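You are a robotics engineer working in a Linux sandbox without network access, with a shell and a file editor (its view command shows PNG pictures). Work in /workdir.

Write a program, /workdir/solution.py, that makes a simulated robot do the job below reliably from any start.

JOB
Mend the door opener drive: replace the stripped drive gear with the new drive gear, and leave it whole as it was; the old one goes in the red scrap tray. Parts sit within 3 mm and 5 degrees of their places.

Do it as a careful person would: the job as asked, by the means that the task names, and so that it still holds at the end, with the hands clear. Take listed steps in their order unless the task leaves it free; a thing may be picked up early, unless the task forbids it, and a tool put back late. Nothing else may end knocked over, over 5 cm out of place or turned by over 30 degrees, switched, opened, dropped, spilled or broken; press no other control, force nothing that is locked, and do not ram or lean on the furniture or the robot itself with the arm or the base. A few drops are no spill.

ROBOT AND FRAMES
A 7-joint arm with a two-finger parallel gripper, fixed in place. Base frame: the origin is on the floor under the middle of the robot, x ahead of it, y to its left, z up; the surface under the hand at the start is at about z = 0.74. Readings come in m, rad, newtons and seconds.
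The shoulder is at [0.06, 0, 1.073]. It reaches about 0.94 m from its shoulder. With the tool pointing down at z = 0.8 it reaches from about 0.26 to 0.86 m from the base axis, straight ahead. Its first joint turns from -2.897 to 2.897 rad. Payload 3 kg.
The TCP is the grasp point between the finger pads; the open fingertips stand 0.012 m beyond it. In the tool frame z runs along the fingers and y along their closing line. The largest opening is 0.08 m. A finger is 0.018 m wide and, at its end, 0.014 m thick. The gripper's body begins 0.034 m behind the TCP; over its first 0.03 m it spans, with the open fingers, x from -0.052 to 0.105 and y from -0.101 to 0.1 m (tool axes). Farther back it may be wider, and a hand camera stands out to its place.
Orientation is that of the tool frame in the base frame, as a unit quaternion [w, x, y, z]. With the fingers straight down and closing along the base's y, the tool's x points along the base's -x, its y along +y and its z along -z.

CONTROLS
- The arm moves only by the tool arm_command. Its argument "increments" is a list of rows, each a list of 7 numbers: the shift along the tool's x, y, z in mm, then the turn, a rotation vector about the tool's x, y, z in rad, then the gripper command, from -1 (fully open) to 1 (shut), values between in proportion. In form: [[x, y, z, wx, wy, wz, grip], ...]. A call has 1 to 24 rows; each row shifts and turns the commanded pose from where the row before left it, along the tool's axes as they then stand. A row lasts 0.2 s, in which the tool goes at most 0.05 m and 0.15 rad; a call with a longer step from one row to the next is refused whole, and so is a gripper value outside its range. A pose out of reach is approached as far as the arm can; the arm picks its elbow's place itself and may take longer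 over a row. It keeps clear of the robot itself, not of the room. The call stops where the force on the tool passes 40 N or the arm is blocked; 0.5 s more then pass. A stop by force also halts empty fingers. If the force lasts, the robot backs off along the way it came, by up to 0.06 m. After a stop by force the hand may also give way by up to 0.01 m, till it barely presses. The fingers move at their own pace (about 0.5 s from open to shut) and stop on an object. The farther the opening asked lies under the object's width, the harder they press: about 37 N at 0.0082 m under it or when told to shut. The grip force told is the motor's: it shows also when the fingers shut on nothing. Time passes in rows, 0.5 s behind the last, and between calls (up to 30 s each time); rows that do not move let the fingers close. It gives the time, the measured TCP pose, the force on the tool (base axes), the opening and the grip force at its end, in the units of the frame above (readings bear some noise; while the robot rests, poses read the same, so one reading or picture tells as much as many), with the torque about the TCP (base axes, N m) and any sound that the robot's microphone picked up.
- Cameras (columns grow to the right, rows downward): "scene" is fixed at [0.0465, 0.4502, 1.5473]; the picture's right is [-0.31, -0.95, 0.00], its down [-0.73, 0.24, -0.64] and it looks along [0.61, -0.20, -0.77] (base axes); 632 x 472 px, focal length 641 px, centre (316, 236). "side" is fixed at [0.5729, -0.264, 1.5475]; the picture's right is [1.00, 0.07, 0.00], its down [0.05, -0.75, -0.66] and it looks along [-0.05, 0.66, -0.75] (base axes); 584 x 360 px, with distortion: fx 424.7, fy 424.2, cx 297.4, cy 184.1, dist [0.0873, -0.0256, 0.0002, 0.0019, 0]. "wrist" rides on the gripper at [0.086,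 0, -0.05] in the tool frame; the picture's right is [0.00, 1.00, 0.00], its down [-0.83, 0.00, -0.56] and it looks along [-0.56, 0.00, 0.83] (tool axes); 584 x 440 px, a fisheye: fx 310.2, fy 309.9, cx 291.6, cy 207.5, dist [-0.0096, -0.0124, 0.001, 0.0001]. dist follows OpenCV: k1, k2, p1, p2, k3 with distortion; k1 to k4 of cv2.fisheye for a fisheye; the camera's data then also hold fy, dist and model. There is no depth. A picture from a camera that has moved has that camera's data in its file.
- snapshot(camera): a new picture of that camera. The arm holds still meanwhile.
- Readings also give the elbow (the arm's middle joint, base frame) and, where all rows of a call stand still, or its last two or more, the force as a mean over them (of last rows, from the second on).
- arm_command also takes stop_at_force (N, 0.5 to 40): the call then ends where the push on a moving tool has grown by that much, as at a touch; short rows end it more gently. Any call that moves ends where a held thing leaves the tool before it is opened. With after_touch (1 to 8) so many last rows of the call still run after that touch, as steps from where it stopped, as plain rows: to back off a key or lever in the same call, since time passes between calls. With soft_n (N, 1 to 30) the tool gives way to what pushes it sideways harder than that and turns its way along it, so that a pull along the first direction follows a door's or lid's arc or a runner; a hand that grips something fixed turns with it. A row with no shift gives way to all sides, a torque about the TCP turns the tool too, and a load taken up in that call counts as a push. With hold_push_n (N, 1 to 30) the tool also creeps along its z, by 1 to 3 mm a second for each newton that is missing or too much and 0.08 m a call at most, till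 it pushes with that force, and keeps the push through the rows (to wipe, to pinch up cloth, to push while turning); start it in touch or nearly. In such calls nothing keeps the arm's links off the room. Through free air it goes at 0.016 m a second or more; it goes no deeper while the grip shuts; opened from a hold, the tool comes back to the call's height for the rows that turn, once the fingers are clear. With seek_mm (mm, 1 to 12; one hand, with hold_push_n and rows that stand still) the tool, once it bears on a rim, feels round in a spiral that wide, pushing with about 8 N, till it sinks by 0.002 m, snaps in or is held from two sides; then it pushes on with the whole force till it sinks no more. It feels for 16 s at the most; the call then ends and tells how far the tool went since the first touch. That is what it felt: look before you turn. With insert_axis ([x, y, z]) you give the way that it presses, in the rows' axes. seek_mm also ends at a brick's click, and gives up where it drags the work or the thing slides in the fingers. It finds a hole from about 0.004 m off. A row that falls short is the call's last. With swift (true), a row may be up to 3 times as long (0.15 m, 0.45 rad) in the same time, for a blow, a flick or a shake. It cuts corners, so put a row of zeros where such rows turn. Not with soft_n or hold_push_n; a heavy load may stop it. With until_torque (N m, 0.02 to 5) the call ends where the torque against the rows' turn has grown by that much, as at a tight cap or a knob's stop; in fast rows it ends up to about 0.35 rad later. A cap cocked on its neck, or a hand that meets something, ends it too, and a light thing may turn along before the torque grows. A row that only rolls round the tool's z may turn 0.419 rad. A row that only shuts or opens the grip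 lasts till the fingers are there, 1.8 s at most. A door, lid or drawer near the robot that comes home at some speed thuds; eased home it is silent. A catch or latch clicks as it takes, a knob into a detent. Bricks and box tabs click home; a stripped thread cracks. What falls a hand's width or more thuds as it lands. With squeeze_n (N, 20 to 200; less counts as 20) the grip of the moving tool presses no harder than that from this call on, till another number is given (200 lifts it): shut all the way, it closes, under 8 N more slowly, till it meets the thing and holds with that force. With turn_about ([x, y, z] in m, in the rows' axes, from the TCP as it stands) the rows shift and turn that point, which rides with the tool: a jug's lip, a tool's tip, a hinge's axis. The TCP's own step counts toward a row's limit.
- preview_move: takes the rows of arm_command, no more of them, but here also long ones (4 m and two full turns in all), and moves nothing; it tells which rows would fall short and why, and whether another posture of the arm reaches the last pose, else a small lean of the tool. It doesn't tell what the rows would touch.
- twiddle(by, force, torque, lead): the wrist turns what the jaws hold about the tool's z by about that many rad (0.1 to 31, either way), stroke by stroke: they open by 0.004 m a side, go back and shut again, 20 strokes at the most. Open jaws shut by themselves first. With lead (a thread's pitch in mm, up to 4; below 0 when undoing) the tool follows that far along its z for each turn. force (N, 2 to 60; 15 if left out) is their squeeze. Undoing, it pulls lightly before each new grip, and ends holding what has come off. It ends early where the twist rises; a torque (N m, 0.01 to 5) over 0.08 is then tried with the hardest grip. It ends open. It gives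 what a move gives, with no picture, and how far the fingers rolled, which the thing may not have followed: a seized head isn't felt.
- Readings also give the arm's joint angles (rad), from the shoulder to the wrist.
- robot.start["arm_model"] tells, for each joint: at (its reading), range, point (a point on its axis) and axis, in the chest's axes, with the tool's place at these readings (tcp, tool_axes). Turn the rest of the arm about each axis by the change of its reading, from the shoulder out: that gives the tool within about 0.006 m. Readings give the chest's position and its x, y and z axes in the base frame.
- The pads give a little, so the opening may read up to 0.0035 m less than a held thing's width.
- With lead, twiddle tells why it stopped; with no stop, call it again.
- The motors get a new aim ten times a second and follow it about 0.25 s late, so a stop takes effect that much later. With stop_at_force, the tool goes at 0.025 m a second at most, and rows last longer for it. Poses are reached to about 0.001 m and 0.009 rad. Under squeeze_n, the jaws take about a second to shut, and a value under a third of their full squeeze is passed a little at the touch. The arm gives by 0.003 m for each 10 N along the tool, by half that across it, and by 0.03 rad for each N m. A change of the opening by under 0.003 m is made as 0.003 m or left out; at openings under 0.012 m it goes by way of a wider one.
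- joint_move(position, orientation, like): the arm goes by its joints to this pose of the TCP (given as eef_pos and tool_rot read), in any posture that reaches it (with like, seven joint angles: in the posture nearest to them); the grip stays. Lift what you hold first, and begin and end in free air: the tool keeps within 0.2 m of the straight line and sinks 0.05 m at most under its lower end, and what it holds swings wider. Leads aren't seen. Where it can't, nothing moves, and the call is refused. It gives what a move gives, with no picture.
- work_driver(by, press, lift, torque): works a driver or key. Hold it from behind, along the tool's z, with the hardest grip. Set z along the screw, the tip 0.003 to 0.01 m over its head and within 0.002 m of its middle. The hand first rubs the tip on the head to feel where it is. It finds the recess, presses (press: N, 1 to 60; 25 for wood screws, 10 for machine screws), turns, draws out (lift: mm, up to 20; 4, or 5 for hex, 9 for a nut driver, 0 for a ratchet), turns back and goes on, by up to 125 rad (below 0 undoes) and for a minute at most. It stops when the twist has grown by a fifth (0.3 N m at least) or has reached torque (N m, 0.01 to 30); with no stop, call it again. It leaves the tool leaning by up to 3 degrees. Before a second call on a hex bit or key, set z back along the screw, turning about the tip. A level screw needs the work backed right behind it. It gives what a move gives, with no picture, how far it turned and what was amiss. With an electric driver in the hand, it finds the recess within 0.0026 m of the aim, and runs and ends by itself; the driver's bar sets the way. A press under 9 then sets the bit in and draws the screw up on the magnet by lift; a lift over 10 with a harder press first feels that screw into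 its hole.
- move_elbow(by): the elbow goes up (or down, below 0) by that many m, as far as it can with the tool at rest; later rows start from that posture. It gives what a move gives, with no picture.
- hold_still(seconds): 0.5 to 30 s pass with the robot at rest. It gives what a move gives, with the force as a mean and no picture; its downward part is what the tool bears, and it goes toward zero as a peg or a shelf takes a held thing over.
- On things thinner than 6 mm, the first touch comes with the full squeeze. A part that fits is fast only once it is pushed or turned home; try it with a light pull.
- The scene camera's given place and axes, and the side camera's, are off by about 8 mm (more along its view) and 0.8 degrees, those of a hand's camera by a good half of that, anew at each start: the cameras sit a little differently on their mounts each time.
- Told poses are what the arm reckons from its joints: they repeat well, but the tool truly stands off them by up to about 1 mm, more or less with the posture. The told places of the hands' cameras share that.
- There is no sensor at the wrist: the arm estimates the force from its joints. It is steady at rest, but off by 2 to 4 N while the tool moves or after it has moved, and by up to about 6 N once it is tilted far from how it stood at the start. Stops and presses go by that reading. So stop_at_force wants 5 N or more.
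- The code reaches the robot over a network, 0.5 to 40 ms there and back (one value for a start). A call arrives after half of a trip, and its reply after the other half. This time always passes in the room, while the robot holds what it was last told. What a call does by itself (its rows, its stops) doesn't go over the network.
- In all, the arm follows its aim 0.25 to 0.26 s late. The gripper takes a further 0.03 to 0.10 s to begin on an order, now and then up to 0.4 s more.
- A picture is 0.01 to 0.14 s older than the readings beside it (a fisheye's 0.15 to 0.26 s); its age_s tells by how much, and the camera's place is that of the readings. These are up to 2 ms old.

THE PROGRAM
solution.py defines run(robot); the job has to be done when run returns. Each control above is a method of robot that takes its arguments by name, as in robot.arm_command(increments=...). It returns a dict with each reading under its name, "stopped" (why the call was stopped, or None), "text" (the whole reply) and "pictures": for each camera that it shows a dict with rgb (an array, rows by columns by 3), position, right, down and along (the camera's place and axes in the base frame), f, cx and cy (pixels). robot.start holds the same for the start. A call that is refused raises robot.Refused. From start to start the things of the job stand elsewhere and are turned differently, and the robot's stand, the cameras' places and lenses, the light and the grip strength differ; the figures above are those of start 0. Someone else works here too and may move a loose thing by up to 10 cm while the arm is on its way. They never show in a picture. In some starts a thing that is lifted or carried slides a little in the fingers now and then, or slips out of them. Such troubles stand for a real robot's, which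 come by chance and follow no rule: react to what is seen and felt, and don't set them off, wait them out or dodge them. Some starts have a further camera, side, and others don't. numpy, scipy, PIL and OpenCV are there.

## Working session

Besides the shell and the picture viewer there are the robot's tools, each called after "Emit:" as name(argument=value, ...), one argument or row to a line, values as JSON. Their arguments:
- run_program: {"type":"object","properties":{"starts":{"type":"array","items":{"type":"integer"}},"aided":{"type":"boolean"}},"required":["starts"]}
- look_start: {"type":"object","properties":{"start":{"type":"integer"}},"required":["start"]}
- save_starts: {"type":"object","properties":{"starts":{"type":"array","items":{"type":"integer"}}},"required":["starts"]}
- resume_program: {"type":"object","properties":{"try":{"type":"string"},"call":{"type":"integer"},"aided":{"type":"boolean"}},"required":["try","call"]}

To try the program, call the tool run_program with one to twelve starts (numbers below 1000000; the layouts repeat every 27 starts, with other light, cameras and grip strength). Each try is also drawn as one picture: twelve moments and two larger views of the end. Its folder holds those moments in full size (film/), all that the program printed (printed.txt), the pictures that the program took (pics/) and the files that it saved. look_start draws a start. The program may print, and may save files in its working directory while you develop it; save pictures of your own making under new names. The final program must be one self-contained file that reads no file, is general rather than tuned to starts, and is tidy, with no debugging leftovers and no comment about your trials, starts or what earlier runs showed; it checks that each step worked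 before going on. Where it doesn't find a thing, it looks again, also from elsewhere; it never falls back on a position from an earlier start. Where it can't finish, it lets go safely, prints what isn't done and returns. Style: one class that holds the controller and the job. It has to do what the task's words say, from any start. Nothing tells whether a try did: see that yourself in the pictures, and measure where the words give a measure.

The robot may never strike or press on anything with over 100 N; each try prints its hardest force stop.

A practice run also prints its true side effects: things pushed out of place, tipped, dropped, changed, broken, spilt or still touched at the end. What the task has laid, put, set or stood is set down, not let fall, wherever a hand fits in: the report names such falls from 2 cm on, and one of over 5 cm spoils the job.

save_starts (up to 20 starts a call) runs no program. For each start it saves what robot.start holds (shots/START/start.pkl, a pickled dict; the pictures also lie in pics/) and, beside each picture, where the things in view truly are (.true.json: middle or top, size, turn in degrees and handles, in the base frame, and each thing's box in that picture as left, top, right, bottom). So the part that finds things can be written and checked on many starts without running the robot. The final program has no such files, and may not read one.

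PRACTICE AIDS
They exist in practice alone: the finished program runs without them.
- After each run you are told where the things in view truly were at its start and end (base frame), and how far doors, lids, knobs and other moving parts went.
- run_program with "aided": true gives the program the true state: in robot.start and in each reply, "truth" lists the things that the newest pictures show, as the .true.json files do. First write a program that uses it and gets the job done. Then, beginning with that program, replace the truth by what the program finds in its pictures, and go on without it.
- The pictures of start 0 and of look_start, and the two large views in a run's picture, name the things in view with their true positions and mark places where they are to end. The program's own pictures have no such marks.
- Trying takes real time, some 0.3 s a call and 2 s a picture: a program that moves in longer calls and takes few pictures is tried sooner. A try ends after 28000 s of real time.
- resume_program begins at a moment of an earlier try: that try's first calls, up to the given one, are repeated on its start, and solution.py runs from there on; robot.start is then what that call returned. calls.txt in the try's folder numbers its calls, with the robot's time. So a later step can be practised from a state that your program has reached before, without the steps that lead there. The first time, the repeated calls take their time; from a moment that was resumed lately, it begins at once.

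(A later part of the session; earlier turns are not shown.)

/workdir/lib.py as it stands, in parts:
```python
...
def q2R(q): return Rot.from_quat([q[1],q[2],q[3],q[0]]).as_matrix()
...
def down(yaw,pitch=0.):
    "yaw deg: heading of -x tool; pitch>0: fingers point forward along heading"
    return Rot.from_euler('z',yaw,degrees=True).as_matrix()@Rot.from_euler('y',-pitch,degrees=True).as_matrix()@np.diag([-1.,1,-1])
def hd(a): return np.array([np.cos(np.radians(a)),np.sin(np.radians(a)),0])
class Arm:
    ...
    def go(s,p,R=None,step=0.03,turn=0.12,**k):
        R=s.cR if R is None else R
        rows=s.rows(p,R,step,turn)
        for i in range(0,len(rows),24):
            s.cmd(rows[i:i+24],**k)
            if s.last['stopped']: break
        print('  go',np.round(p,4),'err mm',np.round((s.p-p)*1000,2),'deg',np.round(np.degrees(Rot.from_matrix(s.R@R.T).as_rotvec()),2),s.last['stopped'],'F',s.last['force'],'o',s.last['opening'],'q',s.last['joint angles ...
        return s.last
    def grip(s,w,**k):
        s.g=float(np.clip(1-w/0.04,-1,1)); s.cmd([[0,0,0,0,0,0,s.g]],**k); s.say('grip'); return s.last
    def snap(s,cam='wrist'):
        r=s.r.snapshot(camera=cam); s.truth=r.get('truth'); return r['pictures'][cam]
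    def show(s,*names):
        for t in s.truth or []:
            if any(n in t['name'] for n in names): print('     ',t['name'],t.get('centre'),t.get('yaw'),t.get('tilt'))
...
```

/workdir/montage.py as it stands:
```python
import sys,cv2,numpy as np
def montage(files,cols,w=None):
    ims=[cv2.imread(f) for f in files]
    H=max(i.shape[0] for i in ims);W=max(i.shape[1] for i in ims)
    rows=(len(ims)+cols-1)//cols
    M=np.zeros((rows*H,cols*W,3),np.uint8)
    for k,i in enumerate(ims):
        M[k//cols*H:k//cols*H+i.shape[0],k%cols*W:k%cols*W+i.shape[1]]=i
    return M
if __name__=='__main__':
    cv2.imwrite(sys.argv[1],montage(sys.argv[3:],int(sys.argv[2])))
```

```bash
cd /workdir; cat > kin.py <<'E'
import numpy as np, pickle
from scipy.spatial.transform import Rotation as Rot
from scipy.optimize import least_squares
from lib import *
d=pickle.load(open('/workdir/shots/0/start.pkl','rb')); M=d['arm_model']
at=np.array(M['at']);rng=np.array(M['range']);P=np.array(M['point'])+[0,0,1.073];A=np.array(M['axis']);A/=np.linalg.norm(A,axis=1)[:,None]
tcp=np.array(M['tcp'])+[0,0,1.073];TA=np.array(M['tool_axes']).T
def rod(a,t):
    K=np.array([[0,-a[2],a[1]],[a[2],0,-a[0]],[-a[1],a[0],0]]);return np.eye(3)+np.sin(t)*K+(1-np.cos(t))*K@K
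def fk(q,full=False):
    R=np.eye(3);t=np.zeros(3);pts=[];ax=[]
    for i in range(7):
        pts.append(R@P[i]+t);ax.append(R@A[i])
        Ri=rod(A[i],q[i]-at[i]); t=R@(P[i]-Ri@P[i])+t; R=R@Ri
    if full: return R@tcp+t,R@TA,np.array(pts),np.array(ax)
    return R@tcp+t,R@TA
def ik(p,R,q3,q0):
    def f(x):
        q=np.insert(x,2,q3);a,b=fk(q)
        return np.r_[a-p,0.3*Rot.from_matrix(b@R.T).as_rotvec()]
    r=least_squares(f,np.delete(q0,2),method='lm');return np.insert(r.x,2,q3),np.linalg.norm(r.fun)
def margin(q): return np.minimum(q-rng[:,0],rng[:,1]-q)
if __name__=='__main__':
    print(fk([0.764, 0.452, -0.115, 2.573, -0.007, -0.574, -3.065]))
    np.set_printoptions(precision=2,suppress=True,linewidth=200)
    for name,p in [('near shaft',[.495,.325,.822]),('shaft18',[.58,-.02,.822]),('far shaft',[.672,.431,.822]),('tray far',[.8,.24,.776]),('tray near',[.6,.15,.776]),('stage',[.40,.45,.773])]:
        p=np.array(p);az=np.degrees(np.arctan2(p[1],p[0]-.06));print(name,az)
        for rel in [0,-30,-45,-60,-75,-90,-120,-150,-180]:
            R=down(az+rel+180,-40);out=[]
            for q3 in [-0.6,-0.3,0,0.3,0.6]:
                q,e=ik(p,R,q3,np.array([np.radians(az)-q3*.8,.5,q3,2,0,.6,-np.radians(rel+180)]))
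                m=margin(q);out.append(f'{m.min():5.2f}(j{m.argmin()+1})'+('X' if e>1e-3 else ' '))
                if q3==0:qq=q
            print('  ',rel,*out,qq)
E
python3 kin.py
```

```text
(array([0.49200366, 0.32284357, 0.84768371]), array([[ 0.62981956,  0.57154948,  0.52598347],
       [ 0.44027096, -0.82056511,  0.36446465],
       [ 0.63991325,  0.00202825, -0.76844459]]))
near shaft 36.7643806757905
   0 -0.10(j6)  -0.06(j6)  -0.05(j6)  -0.06(j6)  -0.10(j6)  [ 0.64  0.54  0.    2.53 -0.   -0.63 -3.14]
   -30  0.18(j6)   0.10(j6)   0.76(j4)   0.75(j4)   0.73(j4)  [ 0.63  0.4   0.    2.27 -2.04  0.36 -0.67]
   -45  0.76(j4)   0.76(j4)   0.75(j4)   0.75(j4)   0.74(j4)  [ 0.68  0.4   0.    2.29 -1.69  0.49 -0.74]
   -60  0.76(j4)   0.77(j4)   0.78(j4)   0.79(j4)   0.79(j4)  [ 0.74  0.42  0.    2.26 -1.39  0.64 -0.76]
   -75  0.81(j4)   0.83(j4)   0.85(j4)   0.86(j4)   0.87(j4)  [ 0.78  0.46  0.    2.19 -1.14  0.78 -0.74]
   -90  0.90(j4)   0.92(j4)   0.94(j4)   0.96(j4)   0.97(j4)  [ 0.81  0.5   0.    2.1  -0.92  0.93 -0.69]
   -120  1.01(j2)   1.09(j2)   1.11(j2)   1.09(j2)   1.00(j2)  [ 0.8   0.61  0.    1.87 -0.56  1.2  -0.53]
   -150  0.90(j2)   0.99(j2)   1.01(j2)   0.99(j2)   0.90(j2)  [ 0.74  0.71  0.    1.67 -0.27  1.41 -0.29]
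   -180  0.86(j2)   0.95(j2)   0.97(j2)   0.95(j2)   0.86(j2)  [0.64 0.75 0.   1.59 0.   1.49 0.  ]
shaft18 -2.2025981617658053
   0 -0.15(j6)  -0.11(j6)  -0.10(j6)  -0.11(j6)  -0.15(j6)  [-0.04  0.52  0.    2.6  -0.   -0.68 -3.14]
   -30  0.14(j6)   0.06(j6)   0.70(j4)   0.68(j4)   0.66(j4)  [-0.05  0.36  0.    2.34 -2.09  0.37 -0.61]
   -45  0.70(j4)   0.69(j4)   0.69(j4)   0.68(j4)   0.67(j4)  [ 0.    0.36  0.    2.35 -1.73  0.5  -0.69]
   -60  0.70(j4)   0.71(j4)   0.71(j4)   0.72(j4)   0.72(j4)  [ 0.06  0.38  0.    2.32 -1.43  0.63 -0.71]
   -75  0.74(j4)   0.76(j4)   0.78(j4)   0.79(j4)   0.79(j4)  [ 0.1   0.41  0.    2.26 -1.16  0.77 -0.7 ]
   -90  0.83(j4)   0.85(j4)   0.86(j4)   0.88(j4)   0.89(j4)  [ 0.13  0.46  0.    2.17 -0.93  0.91 -0.66]
   -120  1.05(j4)   1.06(j4)   1.07(j4)   1.09(j4)   1.06(j2)  [ 0.12  0.56  0.    1.96 -0.57  1.17 -0.51]
   -150  0.96(j2)   1.05(j2)   1.07(j2)   1.05(j2)   0.96(j2)  [ 0.06  0.66  0.    1.78 -0.28  1.37 -0.28]
   -180  0.92(j2)   1.01(j2)   1.04(j2)   1.01(j2)   0.92(j2)  [-0.04  0.69  0.    1.7   0.    1.44  0.  ]
far shaft 35.1550590785569
   0  0.15(j6)   0.33(j6)X  0.38(j6)  -0.99(j7)X -1.56(j7)  [ 0.61  0.85  0.    1.8  -0.   -0.2  -3.14]
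   -30  0.60(j6)   0.75(j6)   0.90(j6)   0.88(j2)   0.80(j2)  [ 0.59  0.82  0.    1.61 -1.35  0.32 -1.41]
   -45  0.79(j2)   0.88(j2)   0.90(j2)   0.87(j2)   0.79(j2)  [ 0.65  0.83  0.    1.58 -1.19  0.53 -1.31]
   -60  0.75(j2)   0.84(j2)   0.86(j2)   0.83(j2)   0.75(j2)  [ 0.7   0.87  0.    1.49 -1.03  0.74 -1.23]
   -75  0.68(j2)   0.76(j2)   0.79(j2)   0.76(j2)   0.68(j2)  [ 0.74  0.94  0.    1.34 -0.88  0.97 -1.14]
   -90  0.58(j2)   0.65(j2)   0.67(j2)   0.64(j2)   0.57(j2)  [ 0.76  1.06  0.    1.12 -0.75  1.21 -1.06]
   -120  0.29(j2)X  0.32(j2)X  0.33(j2)X  0.32(j2)X  0.28(j2)X [ 0.76  1.4   0.    0.46 -0.54  1.7  -0.87]
   -150  0.31(j2)X  0.35(j2)X  0.36(j4)X  0.35(j2)X  0.31(j2)X [ 0.7   1.37  0.    0.46 -0.3   1.82 -0.46]
   -180  0.33(j2)X  0.36(j4)X  0.36(j4)X  0.36(j4)X  0.33(j2)X [0.61 1.35 0.   0.47 0.   1.87 0.  ]
tray far 17.96913974015702
   0 -0.67(j7)   0.34(j6)X  0.41(j6)  -0.86(j7)X  0.55(j2)  [ 0.31  1.02  0.    1.59 -0.   -0.17 -3.14]
   -30  0.58(j2)   0.71(j2)   0.73(j2)   0.70(j2)   0.61(j2)  [ 0.29  1.    0.    1.42 -1.31  0.33 -1.45]
   -45  0.60(j2)   0.70(j2)   0.72(j2)   0.69(j2)   0.60(j2)  [ 0.35  1.01  0.    1.38 -1.16  0.54 -1.35]
   -60  0.56(j2)   0.65(j2)   0.67(j2)   0.64(j2)   0.56(j2)  [ 0.4   1.06  0.    1.27 -1.01  0.76 -1.27]
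   -75  0.48(j2)   0.56(j2)   0.58(j2)   0.55(j2)   0.47(j2)  [ 0.44  1.15  0.    1.08 -0.86  1.   -1.19]
   -90  0.31(j2)   0.36(j2)   0.37(j2)   0.35(j2)   0.29(j2)  [ 0.46  1.36  0.    0.69 -0.72  1.3  -1.15]
   -120  0.23(j2)X  0.26(j2)X  0.27(j2)X  0.26(j2)X  0.22(j2)X [ 0.45  1.45  0.    0.46 -0.54  1.59 -0.85]
   -150  0.26(j2)X  0.30(j2)X  0.31(j2)X  0.29(j2)X  0.26(j2)X [ 0.4   1.42  0.    0.46 -0.3   1.72 -0.44]
   -180  0.27(j2)X  0.31(j2)X  0.32(j2)X  0.31(j2)X  0.27(j2)X [0.31 1.41 0.   0.47 0.   1.76 0.  ]
tray near 15.524110996754258
   0 -0.16(j6)  -0.11(j6)  -0.10(j6)  -0.11(j6)  -0.16(j6)  [ 0.27  0.71  0.    2.41 -0.   -0.67 -3.14]
   -30  0.16(j6)   0.08(j6)   0.74(j5)   0.74(j5)   0.72(j5)  [ 0.26  0.56  0.    2.16 -2.12  0.38 -0.58]
   -45  0.37(j6)X  0.87(j4)   0.86(j4)   0.85(j4)   0.84(j4)  [ 0.31  0.56  0.    2.17 -1.76  0.5  -0.66]
   -60  0.86(j4)   0.88(j4)   0.89(j4)   0.89(j4)   0.89(j4)  [ 0.36  0.57  0.    2.15 -1.45  0.63 -0.69]
   -75  0.90(j4)   0.93(j4)   0.95(j4)   0.96(j4)   0.97(j4)  [ 0.4   0.6   0.    2.08 -1.18  0.76 -0.69]
   -90  0.97(j2)   1.02(j4)   1.04(j4)   1.05(j2)   0.97(j2)  [ 0.43  0.64  0.    1.99 -0.95  0.9  -0.65]
   -120  0.86(j2)   0.95(j2)   0.98(j2)   0.95(j2)   0.85(j2)  [ 0.42  0.75  0.    1.77 -0.58  1.17 -0.52]
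   -150  0.76(j2)   0.85(j2)   0.88(j2)   0.85(j2)   0.75(j2)  [ 0.36  0.85  0.    1.56 -0.28  1.39 -0.29]
   -180  0.71(j2)   0.81(j2)   0.83(j2)   0.81(j2)   0.71(j2)  [0.27 0.89 0.   1.47 0.   1.48 0.  ]
stage 52.9269266826896
   0 -0.16(j6)  -0.11(j6)  -0.09(j6)  -0.11(j6)  -0.16(j7)  [ 0.92  0.72  0.    2.39 -0.   -0.67 -3.14]
   -30  0.16(j6)   0.09(j6)   0.74(j5)   0.74(j5)   0.72(j5)  [ 0.92  0.57  0.    2.15 -2.12  0.38 -0.58]
   -45  0.37(j6)X  0.89(j4)   0.88(j4)   0.87(j4)   0.85(j4)  [ 0.96  0.57  0.    2.16 -1.76  0.5  -0.66]
   -60  0.87(j4)   0.90(j4)   0.91(j4)   0.91(j4)   0.91(j4)  [ 1.01  0.58  0.    2.13 -1.45  0.63 -0.69]
   -75  0.92(j4)   0.95(j4)   0.97(j4)   0.98(j4)   0.99(j4)  [ 1.05  0.62  0.    2.07 -1.18  0.76 -0.69]
   -90  0.96(j2)   1.04(j4)   1.06(j4)   1.04(j2)   0.95(j2)  [ 1.08  0.66  0.    1.98 -0.95  0.9  -0.66]
   -120  0.84(j2)   0.94(j2)   0.96(j2)   0.93(j2)   0.84(j2)  [ 1.08  0.77  0.    1.75 -0.57  1.17 -0.52]
   -150  0.74(j2)   0.83(j2)   0.86(j2)   0.83(j2)   0.74(j2)  [ 1.02  0.87  0.    1.54 -0.28  1.39 -0.29]
   -180  0.70(j2)   0.79(j2)   0.82(j2)   0.79(j2)   0.70(j2)  [0.92 0.91 0.   1.45 0.   1.48 0.  ]
```

```bash
cd /workdir; cat > solution.py <<'E'
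import sys,os
sys.path.insert(0,'/workdir')
from lib import *
def run(robot):
    a=Arm(robot)
    S=np.array([0.495,0.325,0]); G=np.array([0.52,0.56,0]); T=np.array([0.688,0.13,0])
    psi=-20
    a.go(S+[0,0,0.93],down(45)); a.go(S+[0,0,0.93],down(psi+180)); a.snap()
    R=down(psi+180,-40)
    B=S-0.004*hd(psi)
    a.go(B+[0,0,0.92],R); a.snap(); a.grip(0.038)
    a.go(B+[0,0,0.88],R); a.snap()
    a.go(B+[0,0,0.8225],R,step=0.005,stop_at_force=8); a.snap(); a.snap('scene'); a.snap('side')
    if abs(a.p[2]-0.8225)>0.002: return
    a.grip(0,squeeze_n=60); a.snap()
    for k in range(1,8):
        a.go(B+[0,0,0.8225+0.003*k],R)
    a.snap(); a.show('stripped')
    a.go(B+[0,0,0.93],R,step=0.005); a.snap(); a.show('stripped')
    R2=down(11-65+180,-40)
    a.go(T+[0,0,0.93],R2)
    a.go(T+[0,0,0.79],R2);a.snap()
    a.go(T+[0,0,0.77],R2,step=0.002,stop_at_force=6);a.snap();a.snap('side')
    a.grip(0.04)
    a.go(T+[0,0,0.93],R2);a.snap(); a.show('stripped')
    a.go(B+[0,0,0.93],R); a.go(B+[0,0,0.88],R); a.snap()
    a.go(B+[0,0,0.85],R); a.snap()
    a.go(B+[0,0,0.93],R)
    a.go(S+[0,0,0.93],down(130)); a.go(S+[0,0,0.89],down(130)); a.snap()
    a.go(S+[0,0,0.89],down(45)); a.snap()
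    a.go(S+[-0.04,-0.04,0.85],down(45,30)); a.snap()
    a.go(S+[0,0,0.92],down(45))
    a.go(S+[0,0,0.89],down(-45)); a.snap()
    a.go(S+[0,0,0.92],down(45))
E
```

```text
(no output)
```

Emit:
resume_program(
  try="004_start0",
  call=79,
  aided=true,
)

```text
start 0: the program ran to its end; ended at 132 s after 50 calls; force stops 0; side effects: none; picture: runs/006_start0/film.png
truly, at the start (base frame, m): new drive gear middle [0.52, 0.56, 0.756], turned 30.0 degrees; shaft collar middle [0.495, 0.325, 0.831], turned -45.0 degrees; limit gear middle [0.495, 0.325, 0.849], turned -45.0 degrees; retainer cap middle [0.495, 0.325, 0.869], turned -45.0 degrees; stripped drive gear middle [0.495, 0.325, 0.806], turned -135.0 degrees; red scrap tray top [0.688, 0.13, 0.744], turned -54.0 degrees
truly, at the end (base frame, m): new drive gear middle [0.52, 0.56, 0.756], turned 30.0 degrees; shaft collar middle [0.421, 0.5, 0.748], turned -45.0 degrees; limit gear middle [0.361, 0.47, 0.75], turned -45.0 degrees; retainer cap middle [0.4, 0.43, 0.748], turned -45.0 degrees; stripped drive gear middle [0.69, 0.126, 0.76], turned -169.0 degrees; red scrap tray top [0.688, 0.13, 0.744], turned -54.0 degrees; scrap tray middle [0.688, 0.13, 0.754], turned -54.0 degrees; leaflet middle [0.827, 0.455, 0.873], turned -52.0 degrees
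24, 1.871, -1.182, 0.714, -0.899] 
  go [0.688 0.13  0.77 ] err mm [-0.3 -0.6  6.4] deg [-0.46 -0.21 -0.04] stopped in row 10: the force on the tool changed by as much as was asked; the commanded pose now lies on the row's line, as far along as the tool got F [-0.8, -0.4, -0.1] o 0.0281 q [0.332, 0.731, -0.03, 1.855, -1.196, 0.703, -0.878] 
grip t 108.6 p [0.6877, 0.1294, 0.7764] F [-0.9, -0.3, -0.3] T [0.02, 0.01, -0.11] o 0.0402 gf 0.1 stop None q [0.332, 0.731, -0.03, 1.855, -1.196, 0.703, -0.878]
  go [0.688 0.13  0.93 ] err mm [ 0.  -0.8 -0.2] deg [0.1  0.19 0.07] None F [-0.7, -0.3, -0.2] o 0.0402 q [0.286, 0.41, 0.04, 1.96, -1.011, 0.824, -1.145] 
      stripped drive gear [0.69, 0.126, 0.76] -169.0 0
  go [0.4912 0.3264 0.93  ] err mm [-0.34  0.13  1.6 ] deg [ 0.18 -0.18  0.22] None F [-0.5, -0.3, 0.0] o 0.0402 q [0.51, 0.147, 0.243, 2.349, -1.227, 0.688, -1.04] 
  go [0.4912 0.3264 0.88  ] err mm [ 0.56 -0.57  1.7 ] deg [ 0.17 -0.07 -0.04] None F [-1.5, -0.6, 0.0] o 0.0402 q [0.522, 0.267, 0.222, 2.323, -1.361, 0.674, -0.897] 
  go [0.4912 0.3264 0.85  ] err mm [ 0.26 -0.37  1.8 ] deg [ 0.17 -0.07 -0.04] None F [-1.3, -0.5, 1.0] o 0.0402 q [0.532, 0.342, 0.209, 2.299, -1.436, 0.672, -0.815] 
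  go [0.4912 0.3264 0.93  ] err mm [ 0.16 -0.67  1.1 ] deg [0.23 0.07 0.22] None F [0.3, 0.1, -0.1] o 0.0402 q [0.503, 0.147, 0.246, 2.349, -1.225, 0.686, -1.044] 
  go [0.495 0.325 0.93 ] err mm [ 0.7 -0.4  1.3] deg [ 0.25  0.26 -0.05] None F [0.2, 0.1, 0.0] o 0.0402 q [0.291, 0.192, 0.349, 2.229, -0.089, 0.737, -1.566] 
  go [0.495 0.325 0.89 ] err mm [0.8 0.1 1.2] deg [ 0.15  0.31 -0.05] None F [-0.4, 0.5, 1.2] o 0.0402 q [0.304, 0.274, 0.333, 2.241, -0.14, 0.646, -1.531] 
  go [0.495 0.325 0.89 ] err mm [ 0.5 -0.6  1.3] deg [ 0.11  0.04 -0.33] None F [0.9, -0.2, 0.6] o 0.0402 q [0.497, 0.26, 0.141, 2.246, -0.058, 0.637, -0.101] 
  go [0.455 0.285 0.85 ] err mm [ 0.3 -0.6  0.7] deg [ 0.36  0.18 -0.21] None F [-0.8, -1.6, 1.4] o 0.0402 q [0.066, 0.325, 0.543, 2.702, 0.12, -0.358, -0.361] 
  go [0.495 0.325 0.92 ] err mm [0.8 0.1 1.9] deg [ 0.41 -0.08 -0.18] None F [-0.3, -0.2, 0.8] o 0.0402 q [0.546, 0.197, 0.094, 2.238, -0.021, 0.703, -0.127] 
  go [0.495 0.325 0.89 ] err mm [ 0.5 -0.4  1.2] deg [ 0.21 -0.09 -0.28] None F [0.0, -0.8, 0.5] o 0.0402 q [0.714, 0.257, -0.073, 2.25, 0.035, 0.634, 1.405] 
  go [0.495 0.325 0.92 ] err mm [ 1.  -0.3  1.7] deg [ 0.17  0.19 -0.08] None F [1.4, 0.1, 1.2] o 0.0402 q [0.515, 0.199, 0.124, 2.234, -0.031, 0.709, -0.122]
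```

```bash
cd /workdir; cat runs/006_start0/printed.txt | head -22| cut -c1-230; python3 montage.py v/a.png 3 $(ls runs/006_start0/pics/*.png | tail -n 20 | head -9);  python3 montage.py v/b.png 3 $(ls runs/006_start0/pics/*.png | tail -n 11);ls runs/006_start0/pics/*.png | tail -n 20
```

```text
  go [0.495 0.325 0.93 ] err mm [-0.1 -0.3  0.2] deg [ 0.02  0.26 -0.08] None F [-0.9, 0.1, -0.5] o 0.0498 q [0.407, 0.187, 0.236, 2.232, -0.061, 0.733, -0.101] 
  go [0.495 0.325 0.93 ] err mm [ 0.  -0.1  0.6] deg [-0.15 -0.21 -0.04] None F [0.3, -0.8, 1.4] o 0.0498 q [0.204, 0.199, 0.442, 2.232, -0.134, 0.733, -2.054] 
  go [0.4912 0.3264 0.92  ] err mm [ 0.66 -0.17  0.4 ] deg [ 0.12 -0.21 -0.3 ] None F [-2.1, -0.4, 0.2] o 0.0498 q [0.482, 0.176, 0.271, 2.342, -1.26, 0.695, -1.004] 
grip t 87.4 p [0.4909, 0.3267, 0.9205] F [-1.7, -0.7, -0.3] T [0.12, -0.1, -0.17] o 0.0378 gf 0.1 stop None q [0.483, 0.176, 0.274, 2.34, -1.25, 0.703, -1.014]
  go [0.4912 0.3264 0.88  ] err mm [-0.44 -0.07 -0.2 ] deg [-0.41 -0.07 -0.12] None F [-1.5, -0.5, 0.3] o 0.0378 q [0.541, 0.272, 0.208, 2.318, -1.351, 0.684, -0.901] 
  go [0.4912 0.3264 0.8225] err mm [ 0.16 -0.27 -0.2 ] deg [-0.41 -0.07 -0.12] None F [-1.0, -0.7, 0.9] o 0.0378 q [0.56, 0.419, 0.182, 2.267, -1.489, 0.679, -0.752] 
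grip t 92.2 p [0.4913, 0.3262, 0.8222] F [-0.5, -0.1, 1.0] T [0.09, 0.14, -0.28] o 0.0281 gf 37.6 stop None q [0.56, 0.419, 0.182, 2.267, -1.489, 0.679, -0.752]
  go [0.4912 0.3264 0.8255] err mm [ 0.16 -0.27  0.  ] deg [-0.36  0.03 -0.23] None F [-0.2, 0.0, 0.1] o 0.0281 q [0.559, 0.412, 0.183, 2.271, -1.482, 0.679, -0.761] 
  go [0.4912 0.3264 0.8285] err mm [ 0.06 -0.17 -1.  ] deg [-0.36  0.03 -0.23] None F [-0.2, -0.7, 0.2] o 0.0281 q [0.559, 0.405, 0.185, 2.272, -1.477, 0.679, -0.766] 
  go [0.4912 0.3264 0.8315] err mm [ 0.26 -0.17 -0.9 ] deg [-0.38 -0.08 -0.23] None F [0.2, -0.7, 0.7] o 0.0281 q [0.557, 0.398, 0.187, 2.276, -1.47, 0.679, -0.773] 
  go [0.4912 0.3264 0.8345] err mm [ 0.16 -0.27 -0.5 ] deg [-0.36  0.03 -0.23] None F [-0.5, -0.4, 1.0] o 0.0281 q [0.555, 0.389, 0.188, 2.279, -1.461, 0.679, -0.782] 
  go [0.4912 0.3264 0.8375] err mm [ 0.36 -0.27 -0.8 ] deg [-0.36  0.03 -0.23] None F [-0.1, -0.7, -0.1] o 0.0281 q [0.553, 0.382, 0.188, 2.281, -1.456, 0.679, -0.789] 
  go [0.4912 0.3264 0.8405] err mm [ 0.26 -0.27 -0.6 ] deg [-0.38 -0.08 -0.23] None F [-0.7, -0.4, -0.2] o 0.0281 q [0.553, 0.375, 0.19, 2.285, -1.449, 0.679, -0.796] 
  go [0.4912 0.3264 0.8435] err mm [ 0.36 -0.27 -0.7 ] deg [-0.38 -0.08 -0.23] None F [-0.2, -0.2, 0.2] o 0.0281 q [0.552, 0.367, 0.192, 2.286, -1.442, 0.679, -0.805] 
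      stripped drive gear [0.495, 0.325, 0.827] -135.0 0
  go [0.4912 0.3264 0.93  ] err mm [-0.24 -0.17  0.  ] deg [-0.27 -0.1  -0.19] None F [-0.2, 0.0, -0.3] o 0.0281 q [0.524, 0.15, 0.232, 2.347, -1.222, 0.698, -1.042] 
      stripped drive gear [0.494, 0.325, 0.914] -135.0 0
  go [0.688 0.13  0.93 ] err mm [-0.3 -0.1  0.8] deg [-0.42 -0.12 -0.06] None F [-1.4, 0.3, 0.4] o 0.0281 q [0.293, 0.41, 0.037, 1.957, -1.018, 0.836, -1.134] 
  go [0.688 0.13  0.79 ] err mm [-0.1 -0.6  1.2] deg [-0.46 -0.21 -0.04] None F [-0.1, -0.4, -0.7] o 0.0281 q [0.328, 0.698, -0.024, 1.871, -1.182, 0.714, -0.899] 
  go [0.688 0.13  0.77 ] err mm [-0.3 -0.6  6.4] deg [-0.46 -0.21 -0.04] stopped in row 10: the force on the tool changed by as much as was asked; the commanded pose now lies on the row's line, as far along as the tool got F [-0.8
grip t 108.6 p [0.6877, 0.1294, 0.7764] F [-0.9, -0.3, -0.3] T [0.02, 0.01, -0.11] o 0.0402 gf 0.1 stop None q [0.332, 0.731, -0.03, 1.855, -1.196, 0.703, -0.878]
  go [0.688 0.13  0.93 ] err mm [ 0.  -0.8 -0.2] deg [0.1  0.19 0.07] None F [-0.7, -0.3, -0.2] o 0.0402 q [0.286, 0.41, 0.04, 1.96, -1.011, 0.824, -1.145] 
runs/006_start0/pics/098_wrist.png
runs/006_start0/pics/100_wrist.png
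runs/006_start0/pics/103_wrist.png
runs/006_start0/pics/106_wrist.png
runs/006_start0/pics/107_scene.png
runs/006_start0/pics/108_side.png
runs/006_start0/pics/110_wrist.png
runs/006_start0/pics/119_wrist.png
runs/006_start0/pics/121_wrist.png
runs/006_start0/pics/125_wrist.png
runs/006_start0/pics/127_wrist.png
runs/006_start0/pics/128_side.png
runs/006_start0/pics/132_wrist.png
runs/006_start0/pics/135_wrist.png
runs/006_start0/pics/137_wrist.png
runs/006_start0/pics/142_wrist.png
runs/006_start0/pics/144_wrist.png
runs/006_start0/pics/146_wrist.png
runs/006_start0/pics/150_wrist.png
```

View /workdir/v/a.png

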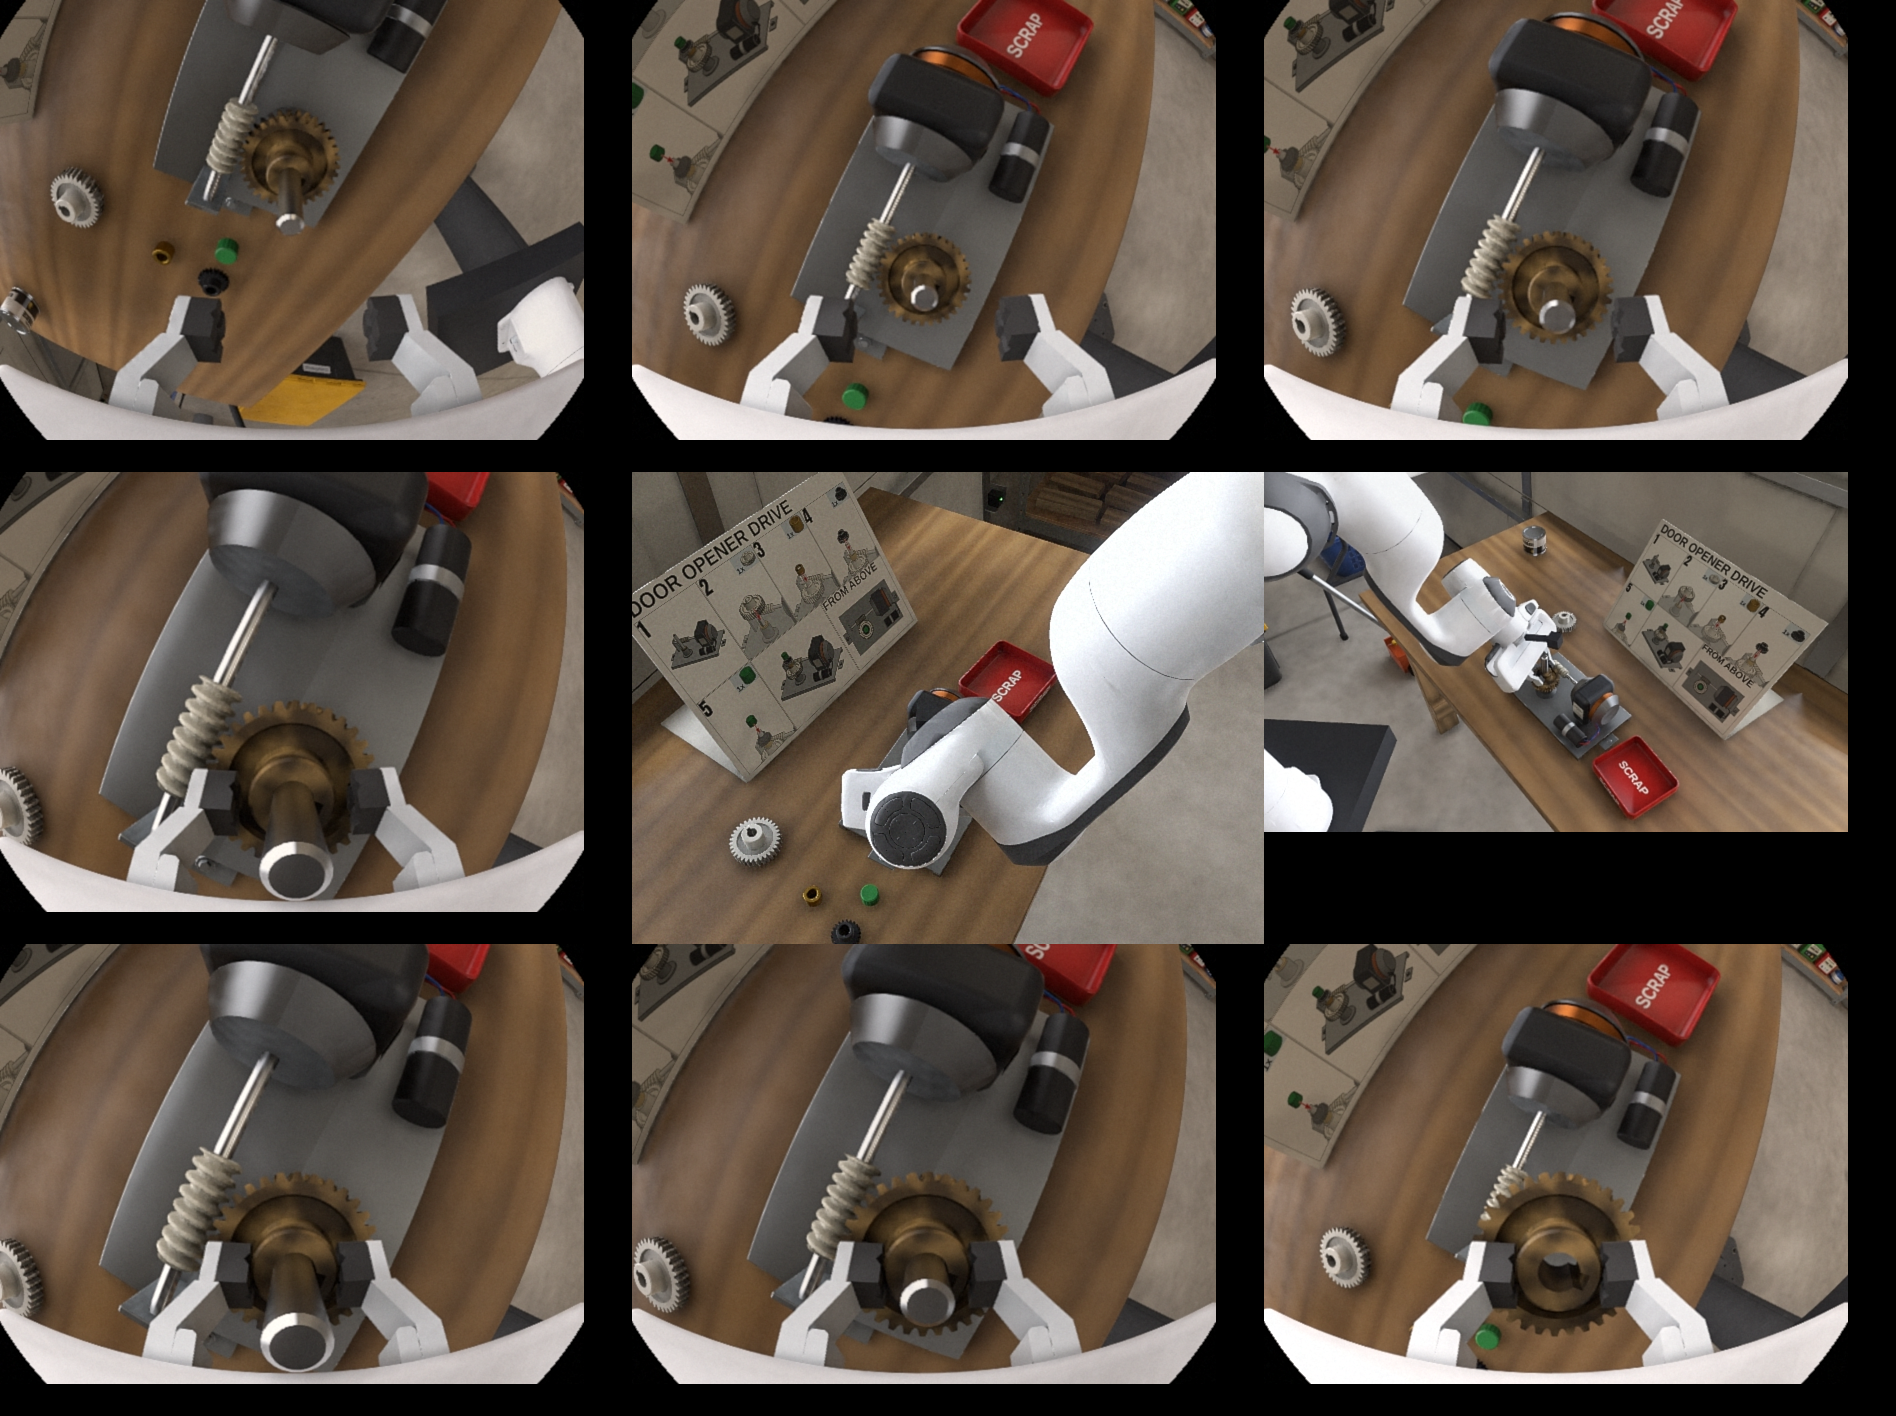

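View /workdir/v/b.png

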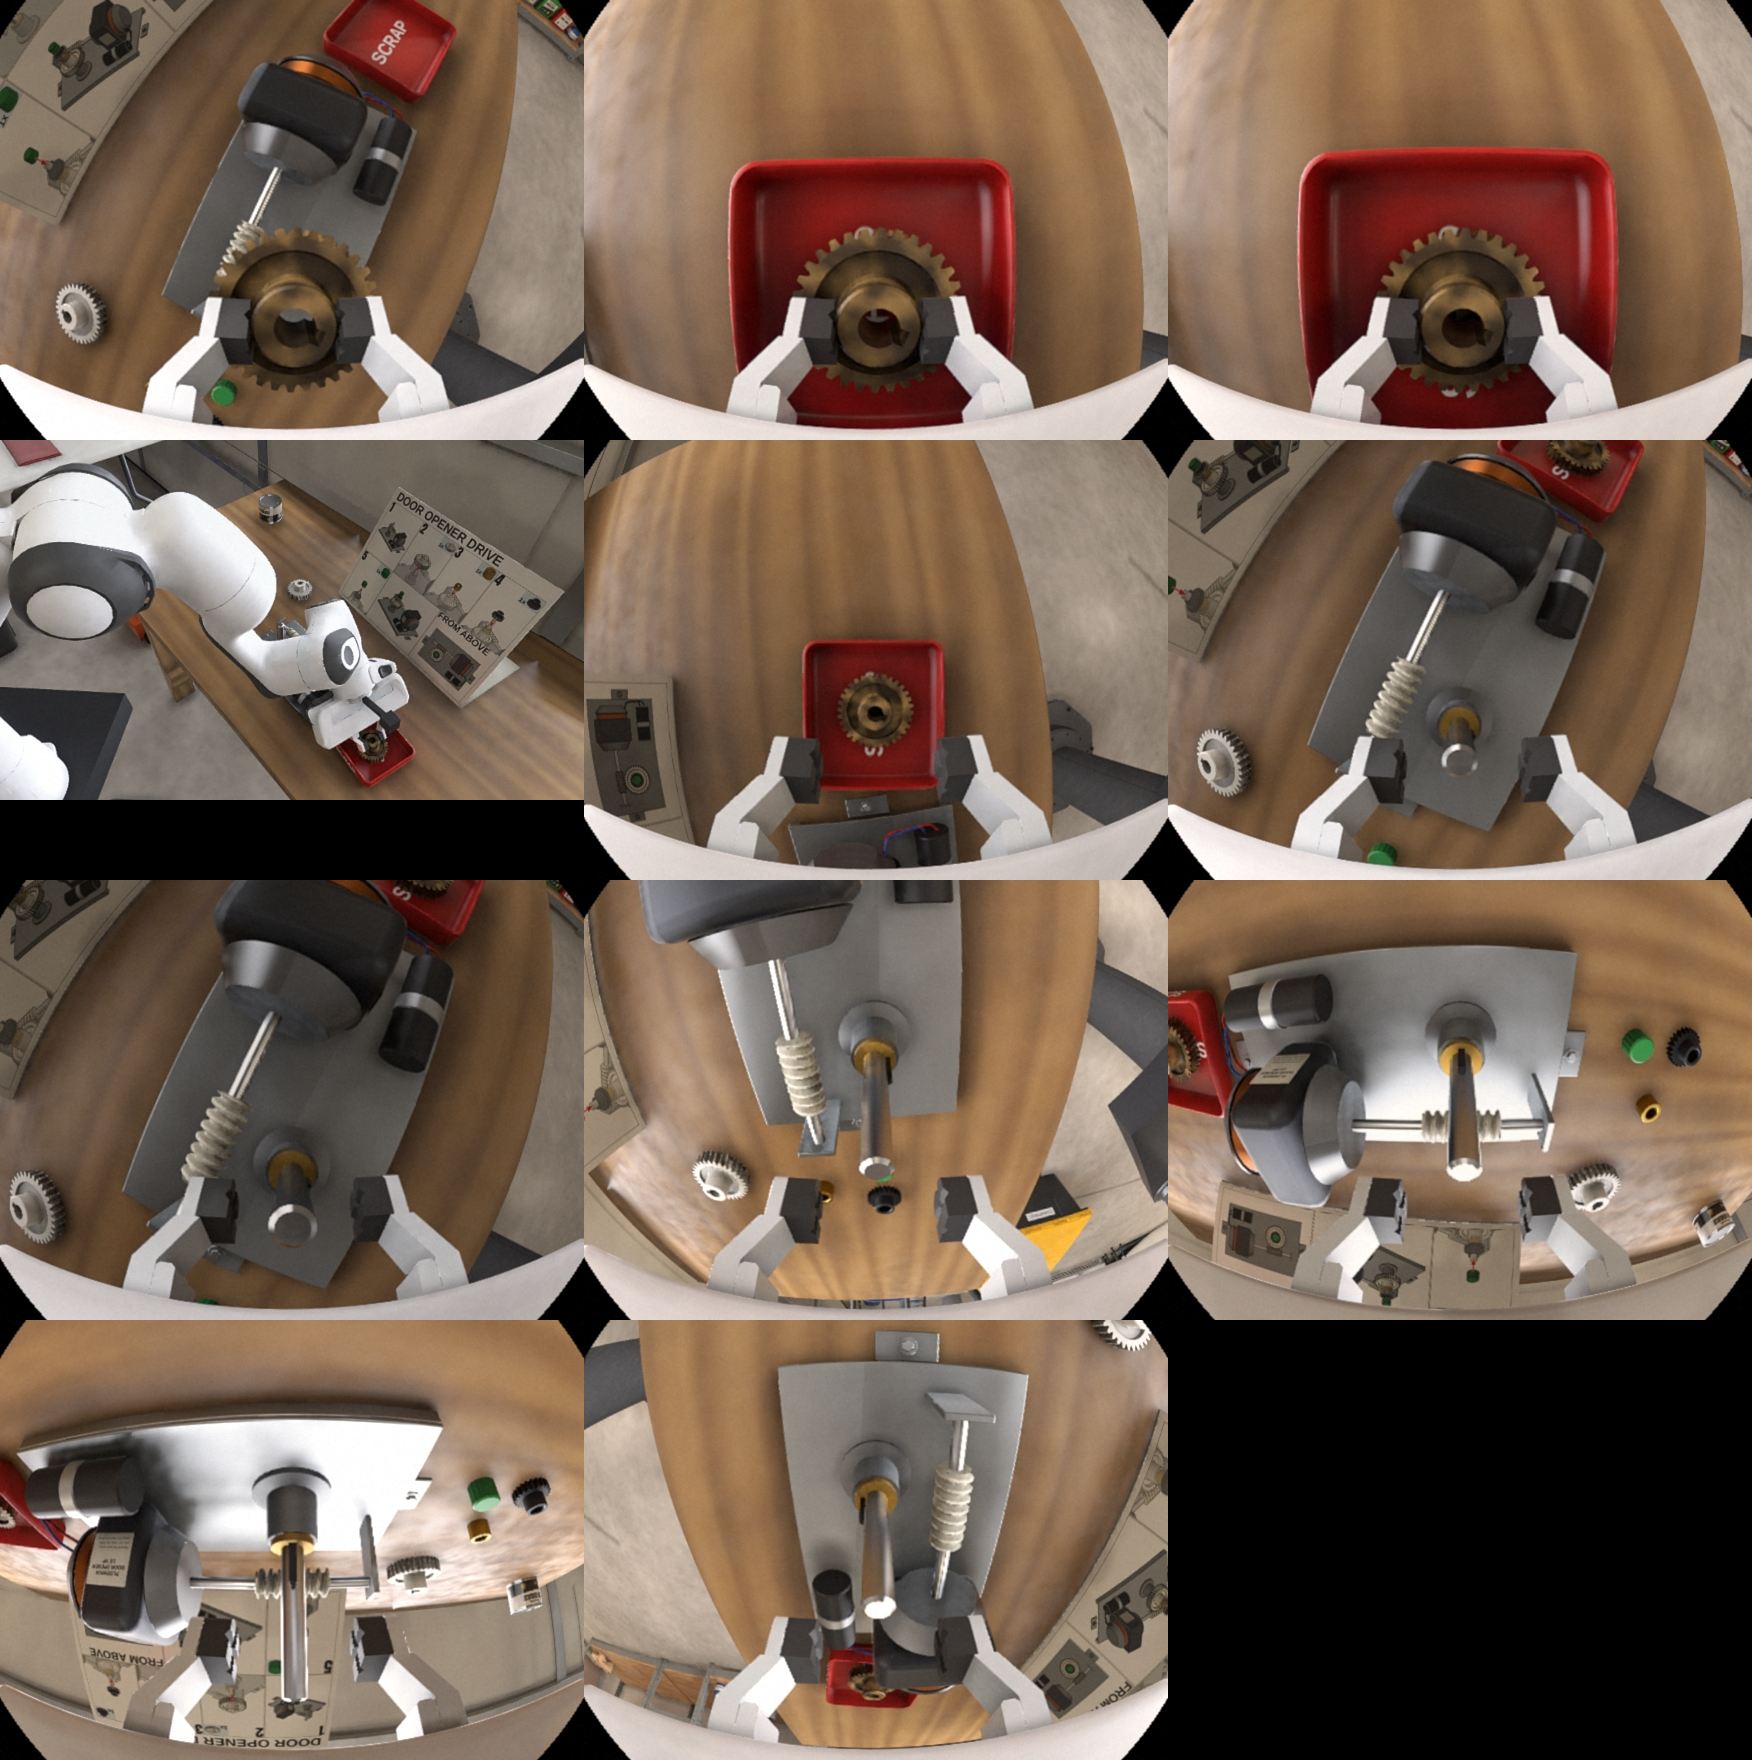

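```bash
cd /workdir; cat > cam.py <<'E'
import numpy as np, cv2, json, pickle, glob
from scipy.spatial.transform import Rotation as Rot
from scipy.optimize import least_squares
from lib import *
def load(path):
    path=path.replace('.png','')
    d=json.load(open(path+'.json')); d['rgb']=cv2.imread(path+'.png')[:,:,::-1].copy(); return d
def pose(pic,c=None):
    A=np.array([pic['right'],pic['down'],pic['along']]).T; p=np.array(pic['position'])
    A=Rot.from_matrix(A).as_matrix()
    if c is not None: p=p+A@c[:3]; A=A@Rot.from_rotvec(c[3:6]).as_matrix()
    return p,A
def project(pic,P,c=None):
    p,A=pose(pic,c); Q=(np.asarray(P,float)-p)@A
    x,y,z=Q[...,0],Q[...,1],Q[...,2]; r=np.hypot(x,y)+1e-12
    if pic.get('model')=='fisheye':
        t=np.arctan2(r,z);k=pic['dist'];s=t*(1+k[0]*t**2+k[1]*t**4+k[2]*t**6+k[3]*t**8)/r;u,v=x*s,y*s
    else:
        u,v=x/z,y/z
        if 'dist' in pic:
            k1,k2,p1,p2,k3=pic['dist'];r2=u*u+v*v;g=1+k1*r2+k2*r2**2+k3*r2**3
            u,v=u*g+2*p1*u*v+p2*(r2+2*u*u),v*g+p1*(r2+2*v*v)+2*p2*u*v
    return np.stack([pic['cx']+pic['f']*u,pic['cy']+pic.get('fy',pic['f'])*v],-1)
def rays(pic,uv,c=None):
    p,A=pose(pic,c);uv=np.asarray(uv,float).reshape(-1,1,2)
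    K=np.array([[pic['f'],0,pic['cx']],[0,pic.get('fy',pic['f']),pic['cy']],[0,0,1]])
    if pic.get('model')=='fisheye': n=cv2.fisheye.undistortPoints(uv,K,np.array(pic['dist'],float))
    else: n=cv2.undistortPoints(uv,K,np.array(pic.get('dist',[0]*5),float))
    d=np.c_[n[:,0],np.ones(len(n))]@A.T
    return p,d/np.linalg.norm(d,axis=1)[:,None]
def onplane(pic,uv,z,c=None):
    p,d=rays(pic,uv,c);return p+d*((z-p[2])/d[:,2])[:,None]
def circ(C,r,z,n=90):
    a=np.linspace(0,2*np.pi,n,endpoint=False);return np.c_[C[0]+r*np.cos(a),C[1]+r*np.sin(a),np.full(n,z)]
def ortho(pic,C,z,half,res,c=None,yaw=0):
    g=np.arange(-half,half,res)+res/2;X,Y=np.meshgrid(g,-g);a=np.radians(yaw)
    P=np.stack([C[0]+X*np.cos(a)-Y*np.sin(a),C[1]+X*np.sin(a)+Y*np.cos(a),np.full_like(X,z)],-1)
    uv=project(pic,P,c).astype(np.float32)
    return cv2.remap(pic['rgb'],uv[...,0],uv[...,1],cv2.INTER_CUBIC)
def zoom(pic,centre,half,sets,k=5,c=None,gamma=1):
    u=project(pic,centre,c);x0,y0=int(u[0]-half),int(u[1]-half)
    M=np.array([[k,0,-k*x0],[0,k,-k*y0]],float)
    im=cv2.warpAffine(pic['rgb'][:,:,::-1].copy(),M,(2*half*k,2*half*k),flags=cv2.INTER_CUBIC)
    if gamma!=1: im=(255*(im/255.)**gamma).astype(np.uint8)
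    for P in sets:
        for q in (project(pic,P,c)-[x0,y0])*k: cv2.circle(im,(int(round(q[0])),int(round(q[1]))),1,(0,0,255),-1)
    return im
def grid(ims,cols):
    H=max(i.shape[0] for i in ims);W=max(i.shape[1] for i in ims);rows=(len(ims)+cols-1)//cols
    M=np.zeros((rows*H,cols*W,3),np.uint8)
    for k,i in enumerate(ims): M[k//cols*H:k//cols*H+i.shape[0],k%cols*W:k%cols*W+i.shape[1]]=i
    return M
E
python3 - <<'E'
from cam import *
np.set_printoptions(precision=4,suppress=True)
ims=[]
for s in range(12):
    d=pickle.load(open(f'shots/{s}/start.pkl','rb'));w=d['pictures']['wrist'];R=q2R(d['tool_rot'])
    p,A=pose(w);print(s,R.T@(p-d['eef_pos']),(R.T@A)[:,2],(R.T@A)[:,0])
    ims.append(w['rgb'][:,:,::-1])
cv2.imwrite('v/a.png',grid(ims,3))
E
```

```text
0 [ 0.0868 -0.0013 -0.0495] [-0.564   0.0003  0.8258] [-0.      1.     -0.0004]
1 [ 0.0868 -0.0013 -0.0497] [-0.5625 -0.0009  0.8268] [-0.0015  1.      0.0001]
2 [ 0.0865 -0.0012 -0.0491] [-0.5636  0.0025  0.8261] [ 0.0001  1.     -0.0029]
3 [ 0.085  -0.0013 -0.047 ] [-0.5617  0.0006  0.8273] [ 0.0003  1.     -0.0005]
4 [ 0.0867 -0.0015 -0.0495] [-0.5625  0.001   0.8268] [-0.0004  1.     -0.0014]
5 [ 0.0869 -0.0015 -0.0496] [-0.5624 -0.0005  0.8268] [-0.0016  1.     -0.0005]
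6 [ 0.0866 -0.001  -0.0495] [-0.5634 -0.0005  0.8262] [-0.0017  1.     -0.0006]
7 [ 0.087  -0.0012 -0.0494] [-0.5622  0.0004  0.827 ] [ 0.0001  1.     -0.0004]
8 [ 0.0869 -0.0015 -0.0494] [-0.5623 -0.0013  0.827 ] [-0.0004  1.      0.0013]
9 [ 0.087  -0.0015 -0.0496] [-0.5617  0.0021  0.8273] [ 0.0006  1.     -0.0021]
10 [ 0.0868 -0.0009 -0.0497] [-0.5617  0.0005  0.8273] [ 0.0002  1.     -0.0005]
11 [ 0.0868 -0.0012 -0.0497] [-0.5618 -0.0006  0.8273] [0.0003 1.     0.0009]
```

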